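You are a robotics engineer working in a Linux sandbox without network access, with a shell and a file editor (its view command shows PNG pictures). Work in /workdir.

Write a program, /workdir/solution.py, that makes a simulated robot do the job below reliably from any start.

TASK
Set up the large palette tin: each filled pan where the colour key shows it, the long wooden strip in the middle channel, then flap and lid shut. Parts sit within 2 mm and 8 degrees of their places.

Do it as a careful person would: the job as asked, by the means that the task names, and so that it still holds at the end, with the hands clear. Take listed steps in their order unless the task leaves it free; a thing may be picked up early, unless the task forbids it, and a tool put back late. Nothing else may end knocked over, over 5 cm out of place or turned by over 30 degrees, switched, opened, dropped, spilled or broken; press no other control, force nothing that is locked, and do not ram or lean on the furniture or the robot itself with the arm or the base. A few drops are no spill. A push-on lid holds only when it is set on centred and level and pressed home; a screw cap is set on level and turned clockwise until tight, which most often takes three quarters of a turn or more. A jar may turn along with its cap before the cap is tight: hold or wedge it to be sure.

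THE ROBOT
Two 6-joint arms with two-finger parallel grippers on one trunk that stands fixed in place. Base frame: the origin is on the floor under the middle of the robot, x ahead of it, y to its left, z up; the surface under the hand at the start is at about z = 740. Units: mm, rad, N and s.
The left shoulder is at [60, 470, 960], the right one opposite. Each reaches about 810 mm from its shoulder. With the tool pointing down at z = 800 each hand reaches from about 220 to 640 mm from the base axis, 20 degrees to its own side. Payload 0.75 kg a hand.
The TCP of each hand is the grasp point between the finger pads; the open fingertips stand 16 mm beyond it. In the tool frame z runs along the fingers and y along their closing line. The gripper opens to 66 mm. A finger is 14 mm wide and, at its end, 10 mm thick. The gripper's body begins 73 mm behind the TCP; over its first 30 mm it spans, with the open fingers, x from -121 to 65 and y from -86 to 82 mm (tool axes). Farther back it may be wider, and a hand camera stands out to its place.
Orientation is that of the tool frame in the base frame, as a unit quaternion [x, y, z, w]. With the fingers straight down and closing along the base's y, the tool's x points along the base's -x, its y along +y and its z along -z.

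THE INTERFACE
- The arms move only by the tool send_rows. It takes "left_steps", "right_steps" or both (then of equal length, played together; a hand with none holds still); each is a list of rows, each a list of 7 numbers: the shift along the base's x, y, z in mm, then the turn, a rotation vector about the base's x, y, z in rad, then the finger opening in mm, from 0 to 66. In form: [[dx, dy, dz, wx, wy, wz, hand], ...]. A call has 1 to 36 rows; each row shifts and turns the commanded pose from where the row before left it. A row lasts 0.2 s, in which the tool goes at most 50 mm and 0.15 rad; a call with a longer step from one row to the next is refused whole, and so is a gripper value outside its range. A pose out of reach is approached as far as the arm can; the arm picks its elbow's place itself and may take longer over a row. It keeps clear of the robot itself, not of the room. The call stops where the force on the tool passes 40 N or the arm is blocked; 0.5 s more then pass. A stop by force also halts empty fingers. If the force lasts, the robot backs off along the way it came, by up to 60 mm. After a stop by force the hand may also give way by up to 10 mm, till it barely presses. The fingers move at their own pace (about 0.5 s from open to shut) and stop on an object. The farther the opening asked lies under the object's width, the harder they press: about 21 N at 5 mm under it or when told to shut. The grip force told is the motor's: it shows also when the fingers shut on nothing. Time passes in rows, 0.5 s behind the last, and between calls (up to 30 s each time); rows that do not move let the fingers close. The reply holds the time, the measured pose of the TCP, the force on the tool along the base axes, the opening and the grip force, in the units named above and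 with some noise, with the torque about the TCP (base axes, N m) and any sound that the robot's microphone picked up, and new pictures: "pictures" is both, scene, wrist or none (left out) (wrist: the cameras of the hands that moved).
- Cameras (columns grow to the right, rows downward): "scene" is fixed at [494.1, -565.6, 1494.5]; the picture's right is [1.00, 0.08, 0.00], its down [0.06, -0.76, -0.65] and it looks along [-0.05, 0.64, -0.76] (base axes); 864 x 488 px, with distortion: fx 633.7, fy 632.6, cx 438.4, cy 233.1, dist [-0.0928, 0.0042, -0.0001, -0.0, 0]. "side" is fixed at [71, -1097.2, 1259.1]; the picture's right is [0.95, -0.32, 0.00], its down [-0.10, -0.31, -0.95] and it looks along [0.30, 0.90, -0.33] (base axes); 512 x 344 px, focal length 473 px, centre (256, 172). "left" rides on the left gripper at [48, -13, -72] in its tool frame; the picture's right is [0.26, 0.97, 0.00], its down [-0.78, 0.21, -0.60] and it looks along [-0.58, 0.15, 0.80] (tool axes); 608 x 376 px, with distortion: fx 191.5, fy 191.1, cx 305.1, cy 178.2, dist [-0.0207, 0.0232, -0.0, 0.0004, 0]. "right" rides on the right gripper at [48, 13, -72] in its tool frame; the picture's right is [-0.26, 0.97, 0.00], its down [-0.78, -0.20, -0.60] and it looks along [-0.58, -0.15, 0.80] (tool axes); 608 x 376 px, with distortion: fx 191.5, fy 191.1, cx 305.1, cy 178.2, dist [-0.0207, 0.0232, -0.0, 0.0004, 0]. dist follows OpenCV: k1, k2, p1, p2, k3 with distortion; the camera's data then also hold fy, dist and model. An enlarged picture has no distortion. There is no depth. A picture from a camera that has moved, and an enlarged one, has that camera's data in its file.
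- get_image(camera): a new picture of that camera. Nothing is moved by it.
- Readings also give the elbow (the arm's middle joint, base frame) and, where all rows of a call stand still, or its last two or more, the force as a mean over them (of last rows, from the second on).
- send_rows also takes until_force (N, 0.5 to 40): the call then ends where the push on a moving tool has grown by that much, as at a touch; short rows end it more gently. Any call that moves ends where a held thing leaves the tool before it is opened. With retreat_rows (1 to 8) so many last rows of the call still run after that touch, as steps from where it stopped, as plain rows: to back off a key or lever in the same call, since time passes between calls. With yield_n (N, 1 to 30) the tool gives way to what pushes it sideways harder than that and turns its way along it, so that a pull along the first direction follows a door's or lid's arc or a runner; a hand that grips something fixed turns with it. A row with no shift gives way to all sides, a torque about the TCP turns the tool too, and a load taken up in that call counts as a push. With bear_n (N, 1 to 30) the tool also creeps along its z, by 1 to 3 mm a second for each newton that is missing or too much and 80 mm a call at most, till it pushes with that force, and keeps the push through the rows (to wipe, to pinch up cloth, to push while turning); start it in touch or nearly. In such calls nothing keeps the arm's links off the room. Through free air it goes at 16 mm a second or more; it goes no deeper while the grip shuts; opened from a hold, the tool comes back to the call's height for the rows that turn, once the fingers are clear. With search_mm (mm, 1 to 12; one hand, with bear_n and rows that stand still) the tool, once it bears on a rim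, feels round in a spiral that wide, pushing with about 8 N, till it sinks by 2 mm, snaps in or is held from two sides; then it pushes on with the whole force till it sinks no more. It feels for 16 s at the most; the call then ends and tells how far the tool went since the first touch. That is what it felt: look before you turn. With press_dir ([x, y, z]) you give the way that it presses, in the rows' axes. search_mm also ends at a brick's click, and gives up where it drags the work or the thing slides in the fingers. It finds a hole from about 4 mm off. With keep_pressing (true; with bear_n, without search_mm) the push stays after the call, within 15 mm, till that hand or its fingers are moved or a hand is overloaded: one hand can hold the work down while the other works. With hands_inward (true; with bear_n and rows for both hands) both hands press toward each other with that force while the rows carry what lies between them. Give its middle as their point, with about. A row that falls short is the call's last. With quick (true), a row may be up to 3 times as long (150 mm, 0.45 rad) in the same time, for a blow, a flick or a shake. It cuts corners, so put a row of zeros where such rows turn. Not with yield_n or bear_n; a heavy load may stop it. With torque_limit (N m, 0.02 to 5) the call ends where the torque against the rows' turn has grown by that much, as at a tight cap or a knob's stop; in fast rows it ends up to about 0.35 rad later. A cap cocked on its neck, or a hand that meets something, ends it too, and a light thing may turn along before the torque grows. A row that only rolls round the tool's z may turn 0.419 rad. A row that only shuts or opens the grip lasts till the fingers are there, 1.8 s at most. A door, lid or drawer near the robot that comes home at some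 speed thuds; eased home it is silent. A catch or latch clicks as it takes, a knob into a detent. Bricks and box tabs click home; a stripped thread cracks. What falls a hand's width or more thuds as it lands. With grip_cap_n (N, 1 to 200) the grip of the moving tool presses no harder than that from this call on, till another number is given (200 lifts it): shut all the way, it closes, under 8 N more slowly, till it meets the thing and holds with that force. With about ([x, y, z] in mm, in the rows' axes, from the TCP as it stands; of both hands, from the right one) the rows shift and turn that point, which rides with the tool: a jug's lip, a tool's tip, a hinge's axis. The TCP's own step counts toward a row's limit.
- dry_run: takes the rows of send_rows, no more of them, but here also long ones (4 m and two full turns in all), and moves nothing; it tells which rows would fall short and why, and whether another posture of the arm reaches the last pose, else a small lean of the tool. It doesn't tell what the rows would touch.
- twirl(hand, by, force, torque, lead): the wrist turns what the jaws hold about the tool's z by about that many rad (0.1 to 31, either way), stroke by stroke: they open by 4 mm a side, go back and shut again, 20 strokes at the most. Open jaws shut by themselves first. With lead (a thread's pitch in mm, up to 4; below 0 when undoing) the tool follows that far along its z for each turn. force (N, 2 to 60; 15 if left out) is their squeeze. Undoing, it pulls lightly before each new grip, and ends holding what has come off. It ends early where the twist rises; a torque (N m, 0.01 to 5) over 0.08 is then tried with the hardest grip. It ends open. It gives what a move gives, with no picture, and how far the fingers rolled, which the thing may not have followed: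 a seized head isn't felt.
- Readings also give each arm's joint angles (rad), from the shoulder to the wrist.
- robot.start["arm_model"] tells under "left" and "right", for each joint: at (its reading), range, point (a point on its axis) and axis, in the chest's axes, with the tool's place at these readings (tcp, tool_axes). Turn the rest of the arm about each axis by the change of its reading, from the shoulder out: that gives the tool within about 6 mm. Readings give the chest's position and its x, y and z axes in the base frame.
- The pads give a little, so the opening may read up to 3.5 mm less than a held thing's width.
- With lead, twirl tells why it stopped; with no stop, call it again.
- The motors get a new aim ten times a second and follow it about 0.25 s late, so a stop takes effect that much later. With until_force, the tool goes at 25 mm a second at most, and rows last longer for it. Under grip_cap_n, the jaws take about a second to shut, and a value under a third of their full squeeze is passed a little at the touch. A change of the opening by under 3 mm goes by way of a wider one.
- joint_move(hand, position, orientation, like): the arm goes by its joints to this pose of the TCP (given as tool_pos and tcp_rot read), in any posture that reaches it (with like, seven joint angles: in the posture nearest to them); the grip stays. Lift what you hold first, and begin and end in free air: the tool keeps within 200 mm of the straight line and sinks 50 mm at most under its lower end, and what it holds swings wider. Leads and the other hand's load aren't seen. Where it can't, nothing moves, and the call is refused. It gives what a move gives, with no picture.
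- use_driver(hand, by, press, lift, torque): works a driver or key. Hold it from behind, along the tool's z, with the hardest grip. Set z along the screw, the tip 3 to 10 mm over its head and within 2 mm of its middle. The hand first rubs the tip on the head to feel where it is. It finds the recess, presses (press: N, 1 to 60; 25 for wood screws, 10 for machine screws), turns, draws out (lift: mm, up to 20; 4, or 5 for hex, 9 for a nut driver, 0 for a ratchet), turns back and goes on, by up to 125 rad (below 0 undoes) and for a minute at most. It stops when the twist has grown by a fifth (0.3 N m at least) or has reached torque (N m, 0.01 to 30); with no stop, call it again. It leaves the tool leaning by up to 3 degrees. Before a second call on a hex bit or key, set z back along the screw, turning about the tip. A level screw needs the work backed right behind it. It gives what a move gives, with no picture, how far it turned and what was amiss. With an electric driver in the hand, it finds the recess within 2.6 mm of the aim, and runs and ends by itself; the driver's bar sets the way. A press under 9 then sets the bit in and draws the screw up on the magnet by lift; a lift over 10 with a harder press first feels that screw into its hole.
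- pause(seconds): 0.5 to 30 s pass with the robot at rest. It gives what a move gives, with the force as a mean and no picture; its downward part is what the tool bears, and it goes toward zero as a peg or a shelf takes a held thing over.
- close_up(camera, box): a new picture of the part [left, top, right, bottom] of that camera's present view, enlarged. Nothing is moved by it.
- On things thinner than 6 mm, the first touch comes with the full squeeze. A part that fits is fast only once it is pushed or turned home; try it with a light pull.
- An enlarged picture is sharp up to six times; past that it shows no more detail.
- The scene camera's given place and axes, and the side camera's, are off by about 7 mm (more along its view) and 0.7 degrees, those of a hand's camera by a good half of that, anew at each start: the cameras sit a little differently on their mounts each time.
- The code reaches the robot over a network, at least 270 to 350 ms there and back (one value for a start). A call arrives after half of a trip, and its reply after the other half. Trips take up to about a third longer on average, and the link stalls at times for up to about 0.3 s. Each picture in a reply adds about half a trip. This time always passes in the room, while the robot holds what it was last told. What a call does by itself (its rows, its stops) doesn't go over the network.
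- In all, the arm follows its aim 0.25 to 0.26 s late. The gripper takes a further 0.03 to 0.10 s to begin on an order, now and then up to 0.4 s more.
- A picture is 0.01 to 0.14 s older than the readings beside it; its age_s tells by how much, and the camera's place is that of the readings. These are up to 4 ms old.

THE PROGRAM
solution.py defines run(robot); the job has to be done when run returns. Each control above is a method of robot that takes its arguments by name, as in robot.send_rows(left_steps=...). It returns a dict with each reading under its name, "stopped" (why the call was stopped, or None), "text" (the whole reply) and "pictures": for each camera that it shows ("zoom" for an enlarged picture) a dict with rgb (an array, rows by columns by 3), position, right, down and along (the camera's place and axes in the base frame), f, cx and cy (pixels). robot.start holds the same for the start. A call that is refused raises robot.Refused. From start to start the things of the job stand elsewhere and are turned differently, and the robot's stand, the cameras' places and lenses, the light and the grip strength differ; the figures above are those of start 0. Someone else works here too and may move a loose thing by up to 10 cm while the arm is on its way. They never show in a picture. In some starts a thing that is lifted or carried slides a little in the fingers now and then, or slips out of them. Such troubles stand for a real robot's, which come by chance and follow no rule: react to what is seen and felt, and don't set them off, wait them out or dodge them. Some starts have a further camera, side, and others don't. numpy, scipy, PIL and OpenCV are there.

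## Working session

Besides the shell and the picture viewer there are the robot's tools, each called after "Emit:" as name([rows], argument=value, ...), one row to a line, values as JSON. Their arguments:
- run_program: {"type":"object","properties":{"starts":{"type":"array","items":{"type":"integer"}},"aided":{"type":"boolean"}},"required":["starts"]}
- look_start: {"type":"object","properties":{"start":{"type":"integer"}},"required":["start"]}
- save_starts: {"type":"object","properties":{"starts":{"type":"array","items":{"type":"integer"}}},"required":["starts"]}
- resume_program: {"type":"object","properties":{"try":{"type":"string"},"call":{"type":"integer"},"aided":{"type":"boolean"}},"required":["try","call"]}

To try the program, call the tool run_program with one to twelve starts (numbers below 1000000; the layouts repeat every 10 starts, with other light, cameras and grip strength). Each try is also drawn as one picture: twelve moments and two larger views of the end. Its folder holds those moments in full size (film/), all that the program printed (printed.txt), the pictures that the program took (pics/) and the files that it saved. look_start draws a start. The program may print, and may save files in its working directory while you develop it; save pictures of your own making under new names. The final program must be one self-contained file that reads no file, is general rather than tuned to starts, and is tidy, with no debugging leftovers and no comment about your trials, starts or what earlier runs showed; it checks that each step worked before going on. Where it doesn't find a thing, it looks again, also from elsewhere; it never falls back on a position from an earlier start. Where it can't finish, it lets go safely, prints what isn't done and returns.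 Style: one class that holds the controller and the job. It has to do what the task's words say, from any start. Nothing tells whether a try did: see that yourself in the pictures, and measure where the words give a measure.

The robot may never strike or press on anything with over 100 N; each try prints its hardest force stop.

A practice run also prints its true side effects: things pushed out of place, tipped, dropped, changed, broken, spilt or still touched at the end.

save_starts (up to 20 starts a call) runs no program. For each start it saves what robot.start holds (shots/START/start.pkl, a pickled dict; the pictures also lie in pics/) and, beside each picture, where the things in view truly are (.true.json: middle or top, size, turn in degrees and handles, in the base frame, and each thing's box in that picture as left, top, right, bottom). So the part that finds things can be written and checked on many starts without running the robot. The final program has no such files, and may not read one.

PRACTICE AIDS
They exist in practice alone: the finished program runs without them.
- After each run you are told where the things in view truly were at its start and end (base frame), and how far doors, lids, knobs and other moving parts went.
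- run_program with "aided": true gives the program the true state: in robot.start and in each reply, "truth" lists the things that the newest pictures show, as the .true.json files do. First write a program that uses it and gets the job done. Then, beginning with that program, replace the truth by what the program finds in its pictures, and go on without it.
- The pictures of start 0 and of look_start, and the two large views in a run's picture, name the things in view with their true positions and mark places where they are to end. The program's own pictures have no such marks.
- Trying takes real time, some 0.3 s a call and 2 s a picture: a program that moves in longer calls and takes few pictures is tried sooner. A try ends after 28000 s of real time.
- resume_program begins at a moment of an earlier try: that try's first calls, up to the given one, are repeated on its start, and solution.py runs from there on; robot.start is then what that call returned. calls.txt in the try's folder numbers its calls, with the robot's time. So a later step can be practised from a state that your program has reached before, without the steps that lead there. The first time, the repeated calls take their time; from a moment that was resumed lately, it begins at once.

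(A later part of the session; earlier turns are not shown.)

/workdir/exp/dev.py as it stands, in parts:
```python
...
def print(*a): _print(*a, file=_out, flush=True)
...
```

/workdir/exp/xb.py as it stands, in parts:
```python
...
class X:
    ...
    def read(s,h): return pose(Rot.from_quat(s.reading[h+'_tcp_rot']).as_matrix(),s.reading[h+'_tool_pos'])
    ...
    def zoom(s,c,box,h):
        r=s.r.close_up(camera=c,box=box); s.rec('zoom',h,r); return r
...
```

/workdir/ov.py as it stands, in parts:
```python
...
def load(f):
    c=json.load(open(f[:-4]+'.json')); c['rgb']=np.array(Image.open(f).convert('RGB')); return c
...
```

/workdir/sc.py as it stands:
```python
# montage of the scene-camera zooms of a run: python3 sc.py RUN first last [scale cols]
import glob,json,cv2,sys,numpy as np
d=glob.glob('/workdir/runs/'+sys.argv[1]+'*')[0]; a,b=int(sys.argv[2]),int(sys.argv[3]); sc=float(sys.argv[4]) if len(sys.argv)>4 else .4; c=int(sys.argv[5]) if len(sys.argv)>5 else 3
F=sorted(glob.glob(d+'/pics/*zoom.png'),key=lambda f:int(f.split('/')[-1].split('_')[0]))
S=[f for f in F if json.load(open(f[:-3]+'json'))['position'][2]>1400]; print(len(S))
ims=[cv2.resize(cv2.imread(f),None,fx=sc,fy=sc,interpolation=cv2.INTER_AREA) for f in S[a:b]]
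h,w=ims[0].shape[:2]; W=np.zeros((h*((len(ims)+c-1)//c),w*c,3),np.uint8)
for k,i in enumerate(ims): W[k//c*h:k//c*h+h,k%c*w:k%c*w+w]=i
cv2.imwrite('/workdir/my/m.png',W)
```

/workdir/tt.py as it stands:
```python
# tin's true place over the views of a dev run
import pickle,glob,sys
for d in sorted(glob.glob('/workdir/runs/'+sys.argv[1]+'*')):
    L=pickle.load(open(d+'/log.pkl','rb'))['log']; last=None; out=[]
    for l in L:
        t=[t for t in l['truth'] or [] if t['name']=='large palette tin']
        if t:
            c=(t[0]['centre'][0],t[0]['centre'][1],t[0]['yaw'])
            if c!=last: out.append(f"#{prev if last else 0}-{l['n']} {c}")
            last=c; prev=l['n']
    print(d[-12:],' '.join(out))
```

```bash
cd /workdir; python3 tt.py 023; cat runs/023_start12/dev.txt | cut -c1-180 | grep -v 'locate.*SEATED'
```

```text
/023_start10 #0-4 (434.0, -51.0, -89.0) #85-90 (434.0, -52.0, -88.0) #105-110 (432.0, -53.0, -88.0) #150-155 (432.0, -55.0, -88.0) #169-174 (432.0, -53.0, -88.0) #243-248 (433.0, -51.0, -88.0) #401-412 (435.0, -44.0, -92.0) #416-427 (437.0, -50.0, -88.0) #431-442 (440.0, -45.0, -92.0) #446-457 (444.0, -52.0, -89.0) #461-471 (449.0, -43.0, -92.0) #475-486 (452.0, -46.0, -91.0) #489-500 (456.0, -53.0, -88.0)
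/023_start11 #0-4 (441.0, -44.0, -92.0) #63-68 (441.0, -45.0, -92.0) #184-189 (440.0, -45.0, -92.0) #203-208 (439.0, -41.0, -92.0) #318-329 (441.0, -49.0, -89.0) #333-344 (444.0, -44.0, -91.0) #348-358 (447.0, -55.0, -85.0)
/023_start12 #0-4 (424.0, -168.0, -89.0) #65-70 (424.0, -165.0, -89.0) #138-143 (423.0, -170.0, -88.0) #159-164 (424.0, -165.0, -88.0) #190-197 (424.0, -163.0, -88.0) #232-237 (424.0, -160.0, -89.0) #255-260 (417.0, -159.0, -86.0) #276-281 (416.0, -159.0, -86.0) #298-303 (417.0, -155.0, -86.0) #335-338 (416.0, -155.0, -86.0) #339-344 (415.0, -152.0, -86.0) #362-367 (407.0, -154.0, -89.0) #570-575 (406.0, -157.0, -88.0) #627-632 (408.0, -157.0, -88.0) #654-666 (410.0, -163.0, -85.0) #670-680 (415.0, -154.0, -89.0) #684-694 (418.0, -160.0, -85.0) #698-709 (421.0, -153.0, -88.0) #713-723 (425.0, -160.0, -84.0) #727-738 (429.0, -147.0, -90.0) #742-753 (431.0, -155.0, -86.0)
[4s #2]   find_tin left
[8s #4]   NEW STAND [ 404.6 -168.9   -1.6] 0
[33s #15]   find_tin right
[70s #31]   find_tin right
[118s #50] SURVEY 15 [3, 8, 10, 2, 11, 12, 5, 1, 9, 7, 13, 4, 0, 'strip', 6] foot 614.0 dt [5, 4, 4, 7, 2, 5, 5, 7, 5, 6, 7, 6, 5, False, 6]
[118s #50] MOVE 3 [ 254.2 -227.5  740. ] right w 19.0 lean -14 gap 25.0 c 2.4 seat
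[144s #61]   hold [-0.5  0.2  1. ] [ 0.7 -0.4  0.4]
[154s #66]   release [-0.5 -0.9  2.8] [-1.4 -0.2  0. ]
[166s #72] MOVE 8 [ 365.5 -296.9  740. ] right w 19.0 lean 0 gap 31.0 c 0.3 seat
[186s #82]   hold [ 1.2 -0.   0.1] [ 0.6 -0.6 -0.1]
[194s #86]   release [-0.9  0.2  1.2] [0.1 0.4 0.2]
[206s #92] MOVE 10 [ 298.1 -273.2  740. ] right w 30.0 lean -7 gap 42.0 c 1.7 seat
[228s #102]   hold [-0.1 -0.1 -2.6] [0.7 0.7 0.1]
[243s #109]   release [-0.8 -0.1  8.2] [ 0.   0.3 -0.1]
[254s #115] MOVE 2 [ 305.5 -323.4  740. ] right w 19.0 lean -7 gap 31.0 c 1.1 seat
[283s #128]   tin not seen
[301s #139]   release [ 0.2 -0.6  6. ] [ 0.7 -0.5  0. ]
[308s #143]   NEW STAND [ 419.4 -171.2    1.5] [-0.5 -3.3]
[312s #145] MOVE 11 [ 454.1 -328.1  740. ] right w 19.0 lean 0 gap 31.0 c 1.1 seat
[343s #160]   release [-0.5 -0.5  8. ] [-1.9  0.4 -0. ]
[354s #166]   locate 11 False False
[354s #166]   find_tin right
[394s #181]   NEW STAND [ 418.9 -164.8    1.6] [-0.2  5.3]
[403s #185] SURVEY 10 [5, 12, 1, 7, 9, 13, 4, 0, 'strip', 6] foot 614.0 dt [8, 5, 5, 6, 6, 8, 5, 5, False, 6]
[418s #190]   locate 11 True [ 0.2 -3.2  2.5] [-18.   -0.4   3.9]
[418s #190] DRAG 11 [ 444.7 -190.1  744.8] ('right', 0, 0) c 0.0 [-1.1 10.   0. ]
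[440s #199] MOVE 5 [ 534.3 -276.4  740. ] right w 19.0 lean 0 gap 31.0 c 0.2 seat
[459s #208]   hold [ 0.9  0.1 -1.3] [ 0.7 -0.5 -0.1]
[469s #213]   release [0.1 0.  2. ] [-0.4 -0.2  0.3]
[480s #219] MOVE 12 [ 565. -329.  740.] right w 19.0 lean 7 gap 31.0 c 1.1 seat
[499s #228]   hold [ 0.9  0.5 -0.7] [ 2.6 -0.7 -0.1]
[509s #233]   release [-0.  -0.7  5.5] [-1.9  0.3 -0.1]
[521s #239] MOVE 1 [ 586.1 -281.3  740. ] right w 30.0 lean 0 gap 42.0 c 2.1 seat
[546s #248]   NEW STAND [ 419.8 -160.4    1.6] [0.3 3.6]
[561s #256]   release [-0.   0.4 10.7] [-0.2  0.  -0.1]
[568s #260]   NEW STAND [ 412.6 -159.     3.7] [-7.5  1.3]
[572s #262] MOVE 7 [339.8 -22.1 740. ] right w 19.0 lean 0 gap 31.0 c 1.7 seat
[603s #277]   release [ 0.1  0.4 13.1] [-0.3  0.2  0.1]
[614s #283] MOVE 9 [272.7  29.  740. ] right w 19.0 lean 0 gap 31.0 c 1.1 seat
[637s #294]   hold [-0.4  0.1  0.8] [ 0.3  1.  -0.2]
[647s #299]   release [-0.4 -0.3  7.6] [ 0.1 -0.2 -0.1]
[654s #303]   NEW STAND [ 412.5 -155.3    3.7] [0.3 3.6]
[658s #305] MOVE 13 [242.5 -22.7 740. ] right w 19.0 lean 7 gap 31.0 c 1.7 seat
[693s #319]   release [ 0.1 -0.1 10.6] [-1.5  0.  -0.2]
[704s #325] MOVE 0 [386.4  33.8 740. ] right w 19.0 lean -14 gap 31.0 c 2.1 seat
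[737s #340]   release [ 0.4  0.2 13.5] [0.2 0.2 0.3]
[749s #346] MOVE 4 [469.9  41.6 740. ] right w 30.0 lean 26 gap 42.0 c 3.2 seat
[771s #355]   tin not seen
[774s #358]   hold [-0.3  1.4  0.4] [1.8 0.7 0.3]
[781s #361]   tin not seen
[781s #362]   hold [-0.2  0.9  0.3] [3.8 1.1 1.1]
[784s #363]   release [-1.3  2.2 13.3] [3.7 1.2 0.9]
[796s #369]   locate 4 False False
[796s #369]   find_tin right
[802s #371]   NEW STAND [ 402.6 -155.2    1.3] [-9.  -0.3]
[845s #388] SURVEY 2 ['strip', 6] foot 614.0 dt [False, 6]
[859s #393]   locate 4 True [26.  37.7  2.5] [-12.6 -12.4  89.3]
[859s #393] MOVE 4 [ 402.5 -139.2  744.8] right w 30.0 lean 14 gap 42.0 c 2.5 seat
[869s #395]   refit None
[869s #395]   pick failed 41.9
[880s #399]   locate 4 False False
[880s #399]   find_tin right
[930s #418] SURVEY 2 ['strip', 6] foot 614.0 dt [False, 6]
[944s #423]   locate 4 True [64.8 10.9 15.8] [-5.5 20.5 61. ]
[944s #423] MOVE 4 [ 442.  -165.1  758.1] right w 19.0 lean 7 gap 31.0 c 1.1 seat
[951s #425]   refit None
[951s #425]   pick failed 31.0
[959s #429]   locate 4 False False
[959s #429]   find_tin right
[1007s #448] SURVEY 2 ['strip', 6] foot 614.0 dt [False, 6]
[1021s #453]   locate 4 False False
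[1031s #457]   locate 4 True [77.5 89.9 11.6] [ 17.4   1.8 -76.1]
[1031s #457] MOVE 4 [453.1 -85.7 753.9] right w 19.0 lean -14 gap 31.0 c 1.4 seat
[1039s #459]   refit None
[1039s #459]   pick failed 31.0
[1048s #463]   locate 4 False False
[1048s #463]   find_tin right
[1095s #482] SURVEY 2 ['strip', 6] foot 614.0 dt [False, 5]
[1109s #487]   locate 4 False False
[1120s #491]   locate 4 False False
[1130s #495]   locate 4 False False
[1140s #499] DRAG 6 [579.8   6.4 740. ] ('left', 15, 0.7) c 5.5 [-46.  46.   0.]
[1180s #513]   locate 6 True [547.1  42.2 740. ]
[1180s #513] MOVE 6 [547.1  42.2 740. ] left w 19.0 lean 26 gap 31.0 c 3.5 [326.  -8.]
[1231s #531]   locate 6 True [323.7  -7.9 740. ]
[1231s #531] MOVE 6 [323.7  -7.9 740. ] right w 19.0 lean 0 gap 31.0 c 1.7 seat
[1243s #534]   refit None
[1243s #534]   pick failed 31.0
[1251s #538]   locate 6 True [324.4  -7.4 740. ]
[1251s #538] MOVE 6 [324.4  -7.4 740. ] right w 19.0 lean -7 gap 31.0 c 1.7 seat
[1271s #546]   tin not seen
[1274s #549]   hold [0.6 0.5 1.7] [ 2.1 -8.5  1.1]
[1278s #551]   tin not seen
[1278s #552]   hold [-0.4  0.4  0.3] [ 2.9  1.2 -0.6]
[1287s #556]   tin not seen
[1287s #557]   hold [-1.6 -1.  -1. ] [-5.2  8.1 -1.2]
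[1303s #564]   tin not seen
[1303s #565]   hold [1.3 0.4 0.8] [ 1.6 -6.9  0.8]
[1312s #569]   tin not seen
[1314s #571]   release [-2.  -0.3 10.8] [ 0.5 -0.2  0.1]
[1326s #577]   locate 6 False False
[1326s #577]   find_tin right
[1373s #596] SURVEY 1 ['strip'] foot 614.0 dt [False]
[1390s #601] MOVE strip [488.2 -44.1 740. ] right w 15.0 lean -14 gap 27.0 c 1.6 seat
[1422s #614]   hold [-0.1 -3.3  0.2] [ 0.3 -0.8  0.1]
[1429s #618]   hold [-0.   2.6  0.4] [-0.6  0.  -0. ]
[1452s #628]   release [-1.2  0.3  7.4] [-0.3  0.2 -0.1]
[1500s #650] ALL_SIT True
[1500s #651]    shot [(' tin', None, [408.0, -157.0, 748.0])]
[1529s #660] LEAF left c 0.4 {'side': 1, 'radius': 70, 'flip': 1, 'roll': 1, 'axis': [0.0, -0.5, -0.87], 'cost': 0.24, 'name': ('flap', True, 1, 70)} [ 3.2 -0.8  0.2] 19.2
[1536s #662]    shot [(' tin', None, [410.0, -163.0, 748.0])]
[1548s #666]   NEW STAND [ 405.6 -163.7    5.4] [ 3.3 -6.4]
[1548s #666]   see_leaf flap 0
[1548s #667]    shot [(' tin', None, [410.0, -163.0, 748.0])]
[1569s #674] LEAF right c 0.3 {'side': -1, 'radius': 70, 'flip': 1, 'roll': 1, 'axis': [0.0, 0.5, -0.87], 'cost': 0.24, 'name': ('flap', True, -1, 70)} [5.2 3.5 2.4] 0.0
[1575s #676]    shot [(' tin', None, [415.0, -154.0, 748.0])]
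[1587s #680]   NEW STAND [ 410.2 -155.1    1.4] [5.4 9.4]
[1587s #680]   see_leaf flap 0
[1587s #681]    shot [(' tin', None, [415.0, -154.0, 748.0])]
[1612s #688] LEAF left c 0.7 {'side': 1, 'radius': 82, 'flip': 1, 'roll': 1, 'axis': [0.0, -0.5, -0.87], 'cost': 0.54, 'name': ('flap', True, 1, 82)} [ 2.  -0.1  0.5] 18.7
[1618s #690]    shot [(' tin', None, [418.0, -160.0, 748.0])]
[1630s #694]   NEW STAND [ 413.  -160.6    5.1] [ 2.7 -5.6]
[1630s #694]   see_leaf flap 0
[1630s #695]    shot [(' tin', None, [418.0, -160.0, 748.0])]
[1656s #703] LEAF right c 0.7 {'side': -1, 'radius': 82, 'flip': 1, 'roll': 1, 'axis': [0.0, 0.5, -0.87], 'cost': 0.54, 'name': ('flap', True, -1, 82)} [4.1 4.2 1.5] 14.8
[1662s #705]    shot [(' tin', None, [421.0, -153.0, 748.0])]
[1673s #709]   NEW STAND [ 416.3 -154.5    1.4] [3.9 6.5]
[1673s #709]   see_leaf flap 0
[1673s #710]    shot [(' tin', None, [421.0, -153.0, 748.0])]
[1697s #717] LEAF left c 0.7 {'side': 1, 'radius': 56, 'flip': 1, 'roll': 1, 'axis': [0.0, -0.5, -0.87], 'cost': 0.59, 'name': ('flap', True, 1, 56)} [2.  0.  0.3] 19.5
[1703s #719]    shot [(' tin', None, [425.0, -160.0, 748.0])]
[1716s #723]   NEW STAND [ 419.6 -161.6    5.5] [ 3.2 -7.3]
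[1716s #723]   see_leaf flap 0
[1716s #724]    shot [(' tin', None, [425.0, -160.0, 748.0])]
[1741s #732] LEAF right c 0.7 {'side': -1, 'radius': 56, 'flip': 1, 'roll': 1, 'axis': [0.0, 0.5, -0.87], 'cost': 0.59, 'name': ('flap', True, -1, 56)} [4.7 2.5 0.6] 18.6
[1747s #734]    shot [(' tin', None, [429.0, -147.0, 748.0])]
[1759s #738]   NEW STAND [ 424.3 -148.6   -0.4] [ 4.8 13.1]
[1759s #738]   see_leaf flap 0
[1759s #739]    shot [(' tin', None, [429.0, -147.0, 748.0])]
[1786s #747] LEAF left c 1.0 {'side': 1, 'radius': 42, 'flip': 1, 'roll': 1, 'axis': [0.0, -0.5, -0.87], 'cost': 0.94, 'name': ('flap', True, 1, 42)} [ 3.  -1.1  0.5] 19.3
[1792s #749]    shot [(' tin', None, [431.0, -155.0, 748.0])]
[1804s #753]   NEW STAND [ 426.5 -156.4    3.5] [ 1.6 -7.8]
[1804s #753]   see_leaf flap 0
[1804s #754]    shot [(' tin', None, [431.0, -155.0, 748.0])]
Traceback (most recent call last):
  File "solution.py", line 1968, in run
    try: job.experiment()
         ~~~~~~~~~~~~~~^^
  File "solution.py", line 2043, in experiment
    s.work(); s.shot(); s.say('DONE')
    ~~~~~~^^
  File "solution.py", line 1923, in work
    self.shut()
    ~~~~~~~~~^^
  File "solution.py", line 1917, in shut
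    self.set_leaf(name, np.pi)
    ~~~~~~~~~~~~~^^^^^^^^^^^^^
  File "solution.py", line 1792, in set_leaf
    raise RuntimeError(f"the {name} could not be swung")
RuntimeError: the flap could not be swung
```

```bash
cd /workdir; for k in 10 11; do echo == $k; cat runs/023_start$k/dev.txt | cut -c1-150 | grep -v 'locate.*SEATED' | grep -v 'shot' | grep -v '^ ' | sed "s/'side'/s/; s/'radius'/r/; s/'flip'.*'name'//" ; done
```

```text
== 10
[4s #2]   find_tin left
[8s #4]   NEW STAND [413.1 -54.    0.7] 0
[14s #7]   find_tin left
[39s #17]   find_tin right
[77s #33]   find_tin right
[123s #52] SURVEY 12 [10, 12, 3, 5, 2, 4, 11, 7, 1, 0, 9, 6] foot 622.0 dt [10, 8, 3, 3, 3, 3, 6, 5, 2, 4, 4, 4]
[123s #52] MOVE 12 [ 279.5 -202.7  740. ] right w 19.0 lean 0 gap 31.0 c 0.3 seat
[156s #67]   release [-0.8 -0.8  1.4] [-0.6 -0.1 -0.1]
[167s #73] MOVE 3 [ 428.3 -224.5  740. ] right w 19.0 lean 0 gap 31.0 c 0.2 seat
[184s #82]   hold [ 0.8  0.2 -0.7] [ 0.6 -0.5 -1.1]
[190s #86]   release [-0.7  0.3  3.2] [-0.2  1.9 -0.3]
[202s #92] MOVE 5 [ 374.6 -177.7  740. ] right w 19.0 lean 0 gap 31.0 c 0.2 seat
[218s #101]   hold [ 0.8 -0.1 -1.2] [ 0.2 -0.9  0. ]
[228s #106]   release [-1.7 -1.2  3.6] [-0.3  0.5  0. ]
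[239s #112] MOVE 2 [ 454.7 -167.   740. ] right w 19.0 lean 0 gap 31.0 c 1.1 seat
[262s #122]   hold [ 1.3  0.  -0.4] [ 0.  -1.7 -0.1]
[276s #129]   release [-0.4 -1.1  6.7] [ 0.1 -1.3  0.1]
[290s #135] MOVE 4 [ 573.7 -186.4  740. ] right w 19.0 lean -14 gap 31.0 c 1.4 seat
[314s #145]   hold [ 0.7  0.3 -0.3] [ 1.8 -3.7  0.2]
[327s #151]   release [ 0.  -0.4  6.9] [-0.2 -1.4 -0.1]
[337s #155]   NEW STAND [427.5 -52.2   2.3] [-0.9 -2.8]
[341s #157] MOVE 11 [ 516.1 -159.5  740. ] right w 19.0 lean 0 gap 31.0 c 1.4 seat
[358s #166]   hold [ 0.7 -0.1 -0.8] [ 0.  -1.5 -0. ]
[365s #170]   release [-1.5  0.3  6.9] [-0.1  1.6  0. ]
[376s #176] MOVE 7 [243.2  49.1 740. ] left w 30.0 lean -20 gap 42.0 c 2.3 seat
[386s #179]   pick failed 42.0
[395s #183]   locate 7 True [243.6  47.9 740. ]
[395s #183] MOVE 1 [315.9  80.1 740. ] left w 19.0 lean -14 gap 31.0 c 1.5 seat
[417s #192]   hold [-0.1 -0.5 -0.6] [-1.9 -3.8 -0.3]
[436s #201]   release [-1.   0.3  7.4] [ 0.1 -0.   0.2]
[449s #207] MOVE 0 [261.5 125.4 740. ] left w 19.0 lean -7 gap 31.0 c 1.7 seat
[480s #221]   release [ 0.8  0.6 10.2] [-0.9 -0.6  0.2]
[493s #227] MOVE 7 [243.6  47.9 740. ] left w 19.0 lean -20 gap 31.0 c 2.3 seat
[516s #237]   hold [ 0.2 -0.7  0.6] [-3.4 -1.3  0.1]
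[530s #244]   release [-1.   0.5 10.3] [-0.7  1.   0.2]
[543s #250] MOVE 9 [434. 116. 740.] left w 19.0 lean 26 gap 31.0 c 2.5 seat
[551s #252]   refit None
[551s #252]   pick failed 30.6
[559s #256]   locate 9 False False
[559s #256]   find_tin left
[604s #275] SURVEY 3 [9, 6, 10] foot 622.0 dt [2, 4, 11]
[604s #275] MOVE 9 [368.5  97.7 740. ] left w 30.0 lean -20 gap 42.0 c 2.8 seat
[624s #281]   pick failed 41.8
[633s #285]   locate 9 True [367.7  98.8 740. ]
[633s #285] MOVE 9 [367.7  98.8 740. ] left w 30.0 lean 26 gap 42.0 c 2.8 seat
[652s #291]   pick failed 41.7
[661s #295]   locate 9 True [367.9  98.7 740. ]
[661s #295] MOVE 9 [367.9  98.7 740. ] left w 30.0 lean 20 gap 42.0 c 2.8 seat
[680s #301]   pick failed 42.1
[688s #305]   locate 9 True [367.5  98.7 740. ]
[688s #305] MOVE 9 [367.5  98.7 740. ] right w 30.0 lean 26 gap 42.0 c 3.2 seat
[715s #314]   pick failed 41.7
[721s #318]   locate 9 True [369. 100. 740.]
[721s #318] MOVE 9 [369. 100. 740.] left w 30.0 lean -20 gap 42.0 c 3.8 seat
[742s #324]   pick failed 41.8
[751s #328]   locate 9 True [367.7  99.  740. ]
[751s #328] MOVE 9 [367.7  99.  740. ] left w 30.0 lean 26 gap 42.0 c 3.8 seat
[797s #348]   release [ 1.1  1.  10.1] [0.2 0.1 0.3]
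[808s #354] MOVE 6 [553.5 108.5 740. ] left w 30.0 lean -20 gap 42.0 c 2.7 [246.   8.]
[833s #363]   hold unseen
[850s #371]   locate 6 True [243.9   9.  742.2]
[850s #371] MOVE 6 [243.9   9.  742.2] right w 30.0 lean 0 gap 42.0 c 1.9 seat
[864s #374]   refit None
[864s #374]   pick failed 41.7
[874s #378]   locate 6 True [247.8  11.  740. ]
[874s #378] MOVE 6 [247.8  11.  740. ] right w 30.0 lean -7 gap 42.0 c 2.0 seat
[895s #388]   hold unseen
[902s #392]   hold unseen
[905s #393]   release [ 0.2 -0.2 11.9] [0.  0.2 0.1]
[940s #406] LEAF right c 0.4 {s: -1, r: 70, : ('flap', True, -1, 70)}
[960s #412]   NEW STAND [428.2 -43.2  -1.5] [1.3 6.9]
[960s #412]   see_leaf flap 0
[986s #421] LEAF left c 0.5 {s: 1, r: 70, : ('flap', True, 1, 70)} [
[1004s #427]   NEW STAND [431.2 -48.3   2.1] [ 3.1 -5.4]
[1004s #427]   see_leaf flap 0
[1029s #436] LEAF right c 0.7 {s: -1, r: 82, : ('flap', True, -1, 82)
[1048s #442]   NEW STAND [434.  -43.3  -2.2] [2.8 5.4]
[1048s #442]   see_leaf flap 0
[1074s #451] LEAF left c 0.8 {s: 1, r: 56, : ('flap', True, 1, 56)} 
[1091s #457]   NEW STAND [438.  -50.5   1.5] [ 3.8 -7.2]
[1091s #457]   see_leaf flap 0
[1114s #465] LEAF right c 0.8 {s: -1, r: 56, : ('flap', True, -1, 56)
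[1133s #471]   NEW STAND [443.7 -41.7  -2.1] [5.3 9. ]
[1133s #471]   see_leaf flap 0
[1158s #480] LEAF left c 0.7 {s: 1, r: 82, : ('flap', True, 1, 82)} 
[1176s #486]   NEW STAND [445.3 -44.6  -0.4] [ 2. -3.]
[1176s #486]   see_leaf flap 0
[1197s #494] LEAF left c 1.1 {s: 1, r: 42, : ('flap', True, 1, 42)} 
[1215s #500]   NEW STAND [449.6 -51.1   2.3] [ 3.8 -6.4]
[1215s #500]   see_leaf flap 0
Traceback (most recent call last):
RuntimeError: the flap could not be swung

== 11
[3s #2]   find_tin left
[7s #4]   NEW STAND [440.  -43.9  -3.3] 0
[31s #15]   find_tin right
[67s #31]   find_tin right
[113s #50] SURVEY 12 [10, 5, 3, 8, 11, 12, 7, 9, 0, 6, 'strip', 4] foot 618.0 dt [10, 2, 11, 4, 8, 8, 14, 11, 5, 8, False, 7]
[113s #50] MOVE 10 [ 246.6 -228.9  740. ] right w 19.0 lean -14 gap 31.0 c 0.6 seat
[139s #60]   hold [ 0.3  0.1 -1.7] [-0.  -0.4 -0.2]
[147s #64]   release [-1.1 -0.2  2.2] [-0.3 -0.1 -0. ]
[161s #70] MOVE 5 [ 339.6 -154.7  740. ] right w 19.0 lean 0 gap 31.0 c 0.2 seat
[185s #83]   release [-1.2  0.2  3. ] [-0.5  0.2 -0. ]
[197s #89] MOVE 3 [ 390.8 -165.2  740. ] right w 19.0 lean 0 gap 31.0 c 0.3 seat
[216s #98]   hold [ 0.7  0.2 -0.6] [ 0.1 -1.  -1.1]
[226s #103]   release [ 0.1 -0.9  2.7] [-0.2 -1.2 -0.2]
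[240s #109] MOVE 8 [ 406.1 -226.1  740. ] right w 19.0 lean -20 gap 31.0 c 1.5 seat
[271s #123]   release [-0.8 -0.8  1.9] [0.2 0.4 0.4]
[285s #129] MOVE 11 [ 553.1 -145.6  740. ] right w 30.0 lean -7 gap 42.0 c 2.4 seat
[303s #138]   hold [-0.2  1.2 -1.6] [3.1 0.2 0.2]
[310s #142]   release [-0.8  0.2  9.8] [ 0.1 -0.1  0.1]
[324s #148] MOVE 12 [ 511.8 -222.5  740. ] right w 19.0 lean 0 gap 31.0 c 1.1 seat
[347s #158]   hold [ 1.6  0.1 -0.6] [-0.1 -1.8  0. ]
[357s #163]   release [-0.5 -0.8  5.5] [-0.2 -0.   0.1]
[371s #169] MOVE 7 [296.1 109.1 740. ] left w 30.0 lean -20 gap 42.0 c 2.4 seat
[396s #180]   hold [-0.5  1.9 -1.5] [7.3 2.8 0.5]
[405s #185]   release [-0.3 -0.2  9.5] [ 0.9  0.2 -0.2]
[419s #191] MOVE 0 [270.1  -1.2 740. ] left w 19.0 lean -7 gap 31.0 c 1.8 seat
[441s #200]   hold [ 0.7 -0.1  0.5] [-0.5 -1.4 -0.3]
[448s #204]   release [0.2 2.1 9.9] [-0.7 -1.3  0.2]
[457s #208]   NEW STAND [440.9 -42.3  -2.8] [-1.8  3.1]
[461s #210] MOVE 9 [353.8 124.9 740. ] left w 19.0 lean 26 gap 31.0 c 3.1 seat
[501s #228]   release [-0.3  0.   8.5] [0.1 0.1 0.1]
[513s #234] MOVE 4 [521.8 143.4 740. ] left w 30.0 lean 20 gap 42.0 c 3.3 seat
[531s #243]   hold [0.1 0.8 0. ] [ 1.5 -0.2 -0.2]
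[557s #255]   release [-0.5  0.7 10.3] [ 1.8 -0.5  0.1]
[568s #261] MOVE 6 [453.9 111.1 740. ] left w 19.0 lean 0 gap 31.0 c 1.7 [262.  40.]
[590s #269]   hold [-2.2 -0.2  0.3] [-0.8 -4.6 -0.6]
[607s #277]   locate 6 True [262.3  39.3 740. ]
[607s #277] MOVE 6 [262.3  39.3 740. ] right w 19.0 lean 0 gap 31.0 c 1.7 seat
[618s #280]   refit None
[618s #280]   pick failed 31.1
[627s #284]   locate 6 True [262.5  39.6 740. ]
[627s #284] MOVE 6 [262.5  39.6 740. ] right w 19.0 lean 7 gap 31.0 c 1.7 seat
[646s #294]   hold unseen
[652s #297]   tin not seen
[656s #300]   hold unseen
[659s #303]   hold unseen
[668s #308]   hold unseen
[670s #309]   release [ 0.3  0.1 11. ] [-0.3 -0.1  0.1]
[708s #323] LEAF left c 0.3 {s: 1, r: 70, : ('flap', True, 1, 70)} [
[727s #329]   NEW STAND [442.7 -49.    1. ] [ 1.1 -7.4]
[727s #329]   see_leaf flap 0
[753s #338] LEAF right c 0.4 {s: -1, r: 70, : ('flap', True, -1, 70)}
[772s #344]   NEW STAND [445.5 -45.3  -1.6] [2.6 3.9]
[772s #344]   see_leaf flap 0
[795s #352] LEAF left c 0.7 {s: 1, r: 56, : ('flap', True, 1, 56)} [
[814s #358]   see_leaf flap 171
Traceback (most recent call last):
RuntimeError: the flap could not be swung
```

```bash
cd /workdir; python3 sc.py 023_start12 1 9 0.5 4; python3 - <<'E'
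import json,glob
for d in ('023_start10','023_start11','023_start12'):
    print(open(f'/workdir/runs/{d}/dev.txt').read().count('heard'))
E
```

```text
0
0
0
0Traceback (most recent call last):
  File "/workdir/sc.py", line 7, in <module>
    h,w=ims[0].shape[:2]; W=np.zeros((h*((len(ims)+c-1)//c),w*c,3),np.uint8)
        ~~~^^^
IndexError: list index out of range
```

View /workdir/my/m.png

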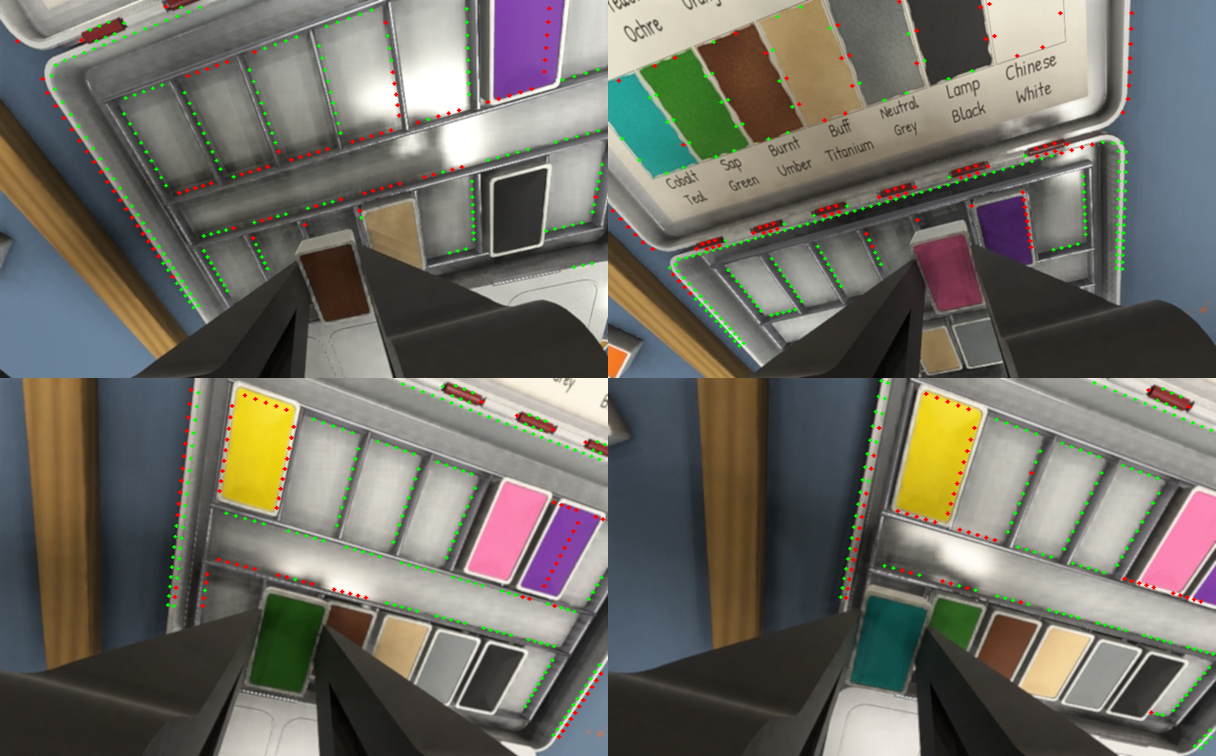

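```bash
cd /workdir; for k in 10 11 12; do ls runs/023_start$k/pics | wc -l; ls runs/023_start$k/pics | tail -3; ls runs/023_start$k/pics | head -3; done; ls runs/023_start12 runs/023_start12/film; grep -c close_up runs/023_start12/calls.txt; cat runs/023_start12/printed.txt | head; du -sh runs; df -h . | tail -1
```

```text
342
557_zoom.png
558_zoom.json
558_zoom.png
000_left.json
000_left.png
000_right.json
258
407_zoom.png
408_zoom.json
408_zoom.png
000_left.json
000_left.png
000_right.json
558
816_zoom.png
817_zoom.json
817_zoom.png
000_left.json
000_left.png
000_right.json
runs/023_start12:
calls.txt
dev.txt
film
film.png
log.pkl
pics
printed.txt
solution.py

runs/023_start12/film:
00_0s.png
01_59s.png
02_108s.png
03_186s.png
04_291s.png
05_410s.png
06_637s.png
07_837s.png
08_1044s.png
09_1288s.png
10_1511s.png
11_1806s.png
275
EXC
494M	runs
/dev/vda        252G  2.1G   80G   3% /
```

```bash
cd /workdir; cat runs/023_start12/pics/817_zoom.json | head -c 600; echo; python3 - <<'E'
import glob,json
F=sorted(glob.glob('/workdir/runs/023_start12/pics/*zoom.json'))
print([(f.split('/')[-1][:3],round(json.load(open(f))['position'][2])) for f in F[-30:]])
E
```

```text
{"position": [51.3, -812.7, 1304.9], "right": [0.9168, -0.3994, 0.0], "down": [-0.2027, -0.4653, -0.8617], "along": [0.3441, 0.79, -0.5075], "f": 1084.5, "cx": 429.1, "cy": 248.5, "age_s": 0.022}
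[('709', 904), ('710', 1305), ('714', 864), ('722', 1305), ('726', 1020), ('727', 1305), ('730', 874), ('736', 1305), ('740', 1039), ('741', 1305), ('745', 864), ('751', 1305), ('755', 1020), ('756', 1305), ('759', 872), ('766', 1305), ('770', 1037), ('771', 1305), ('775', 864), ('781', 1305), ('785', 1020), ('786', 1305), ('789', 873), ('796', 1305), ('800', 1037), ('801', 1305), ('805', 863), ('812', 1305), ('816', 1020), ('817', 1305)]
```

```bash
cd /workdir; sed -i 's/>1400/>1200/' sc.py; python3 sc.py 023_start12 1 7 0.55 3
```

```text
15
```

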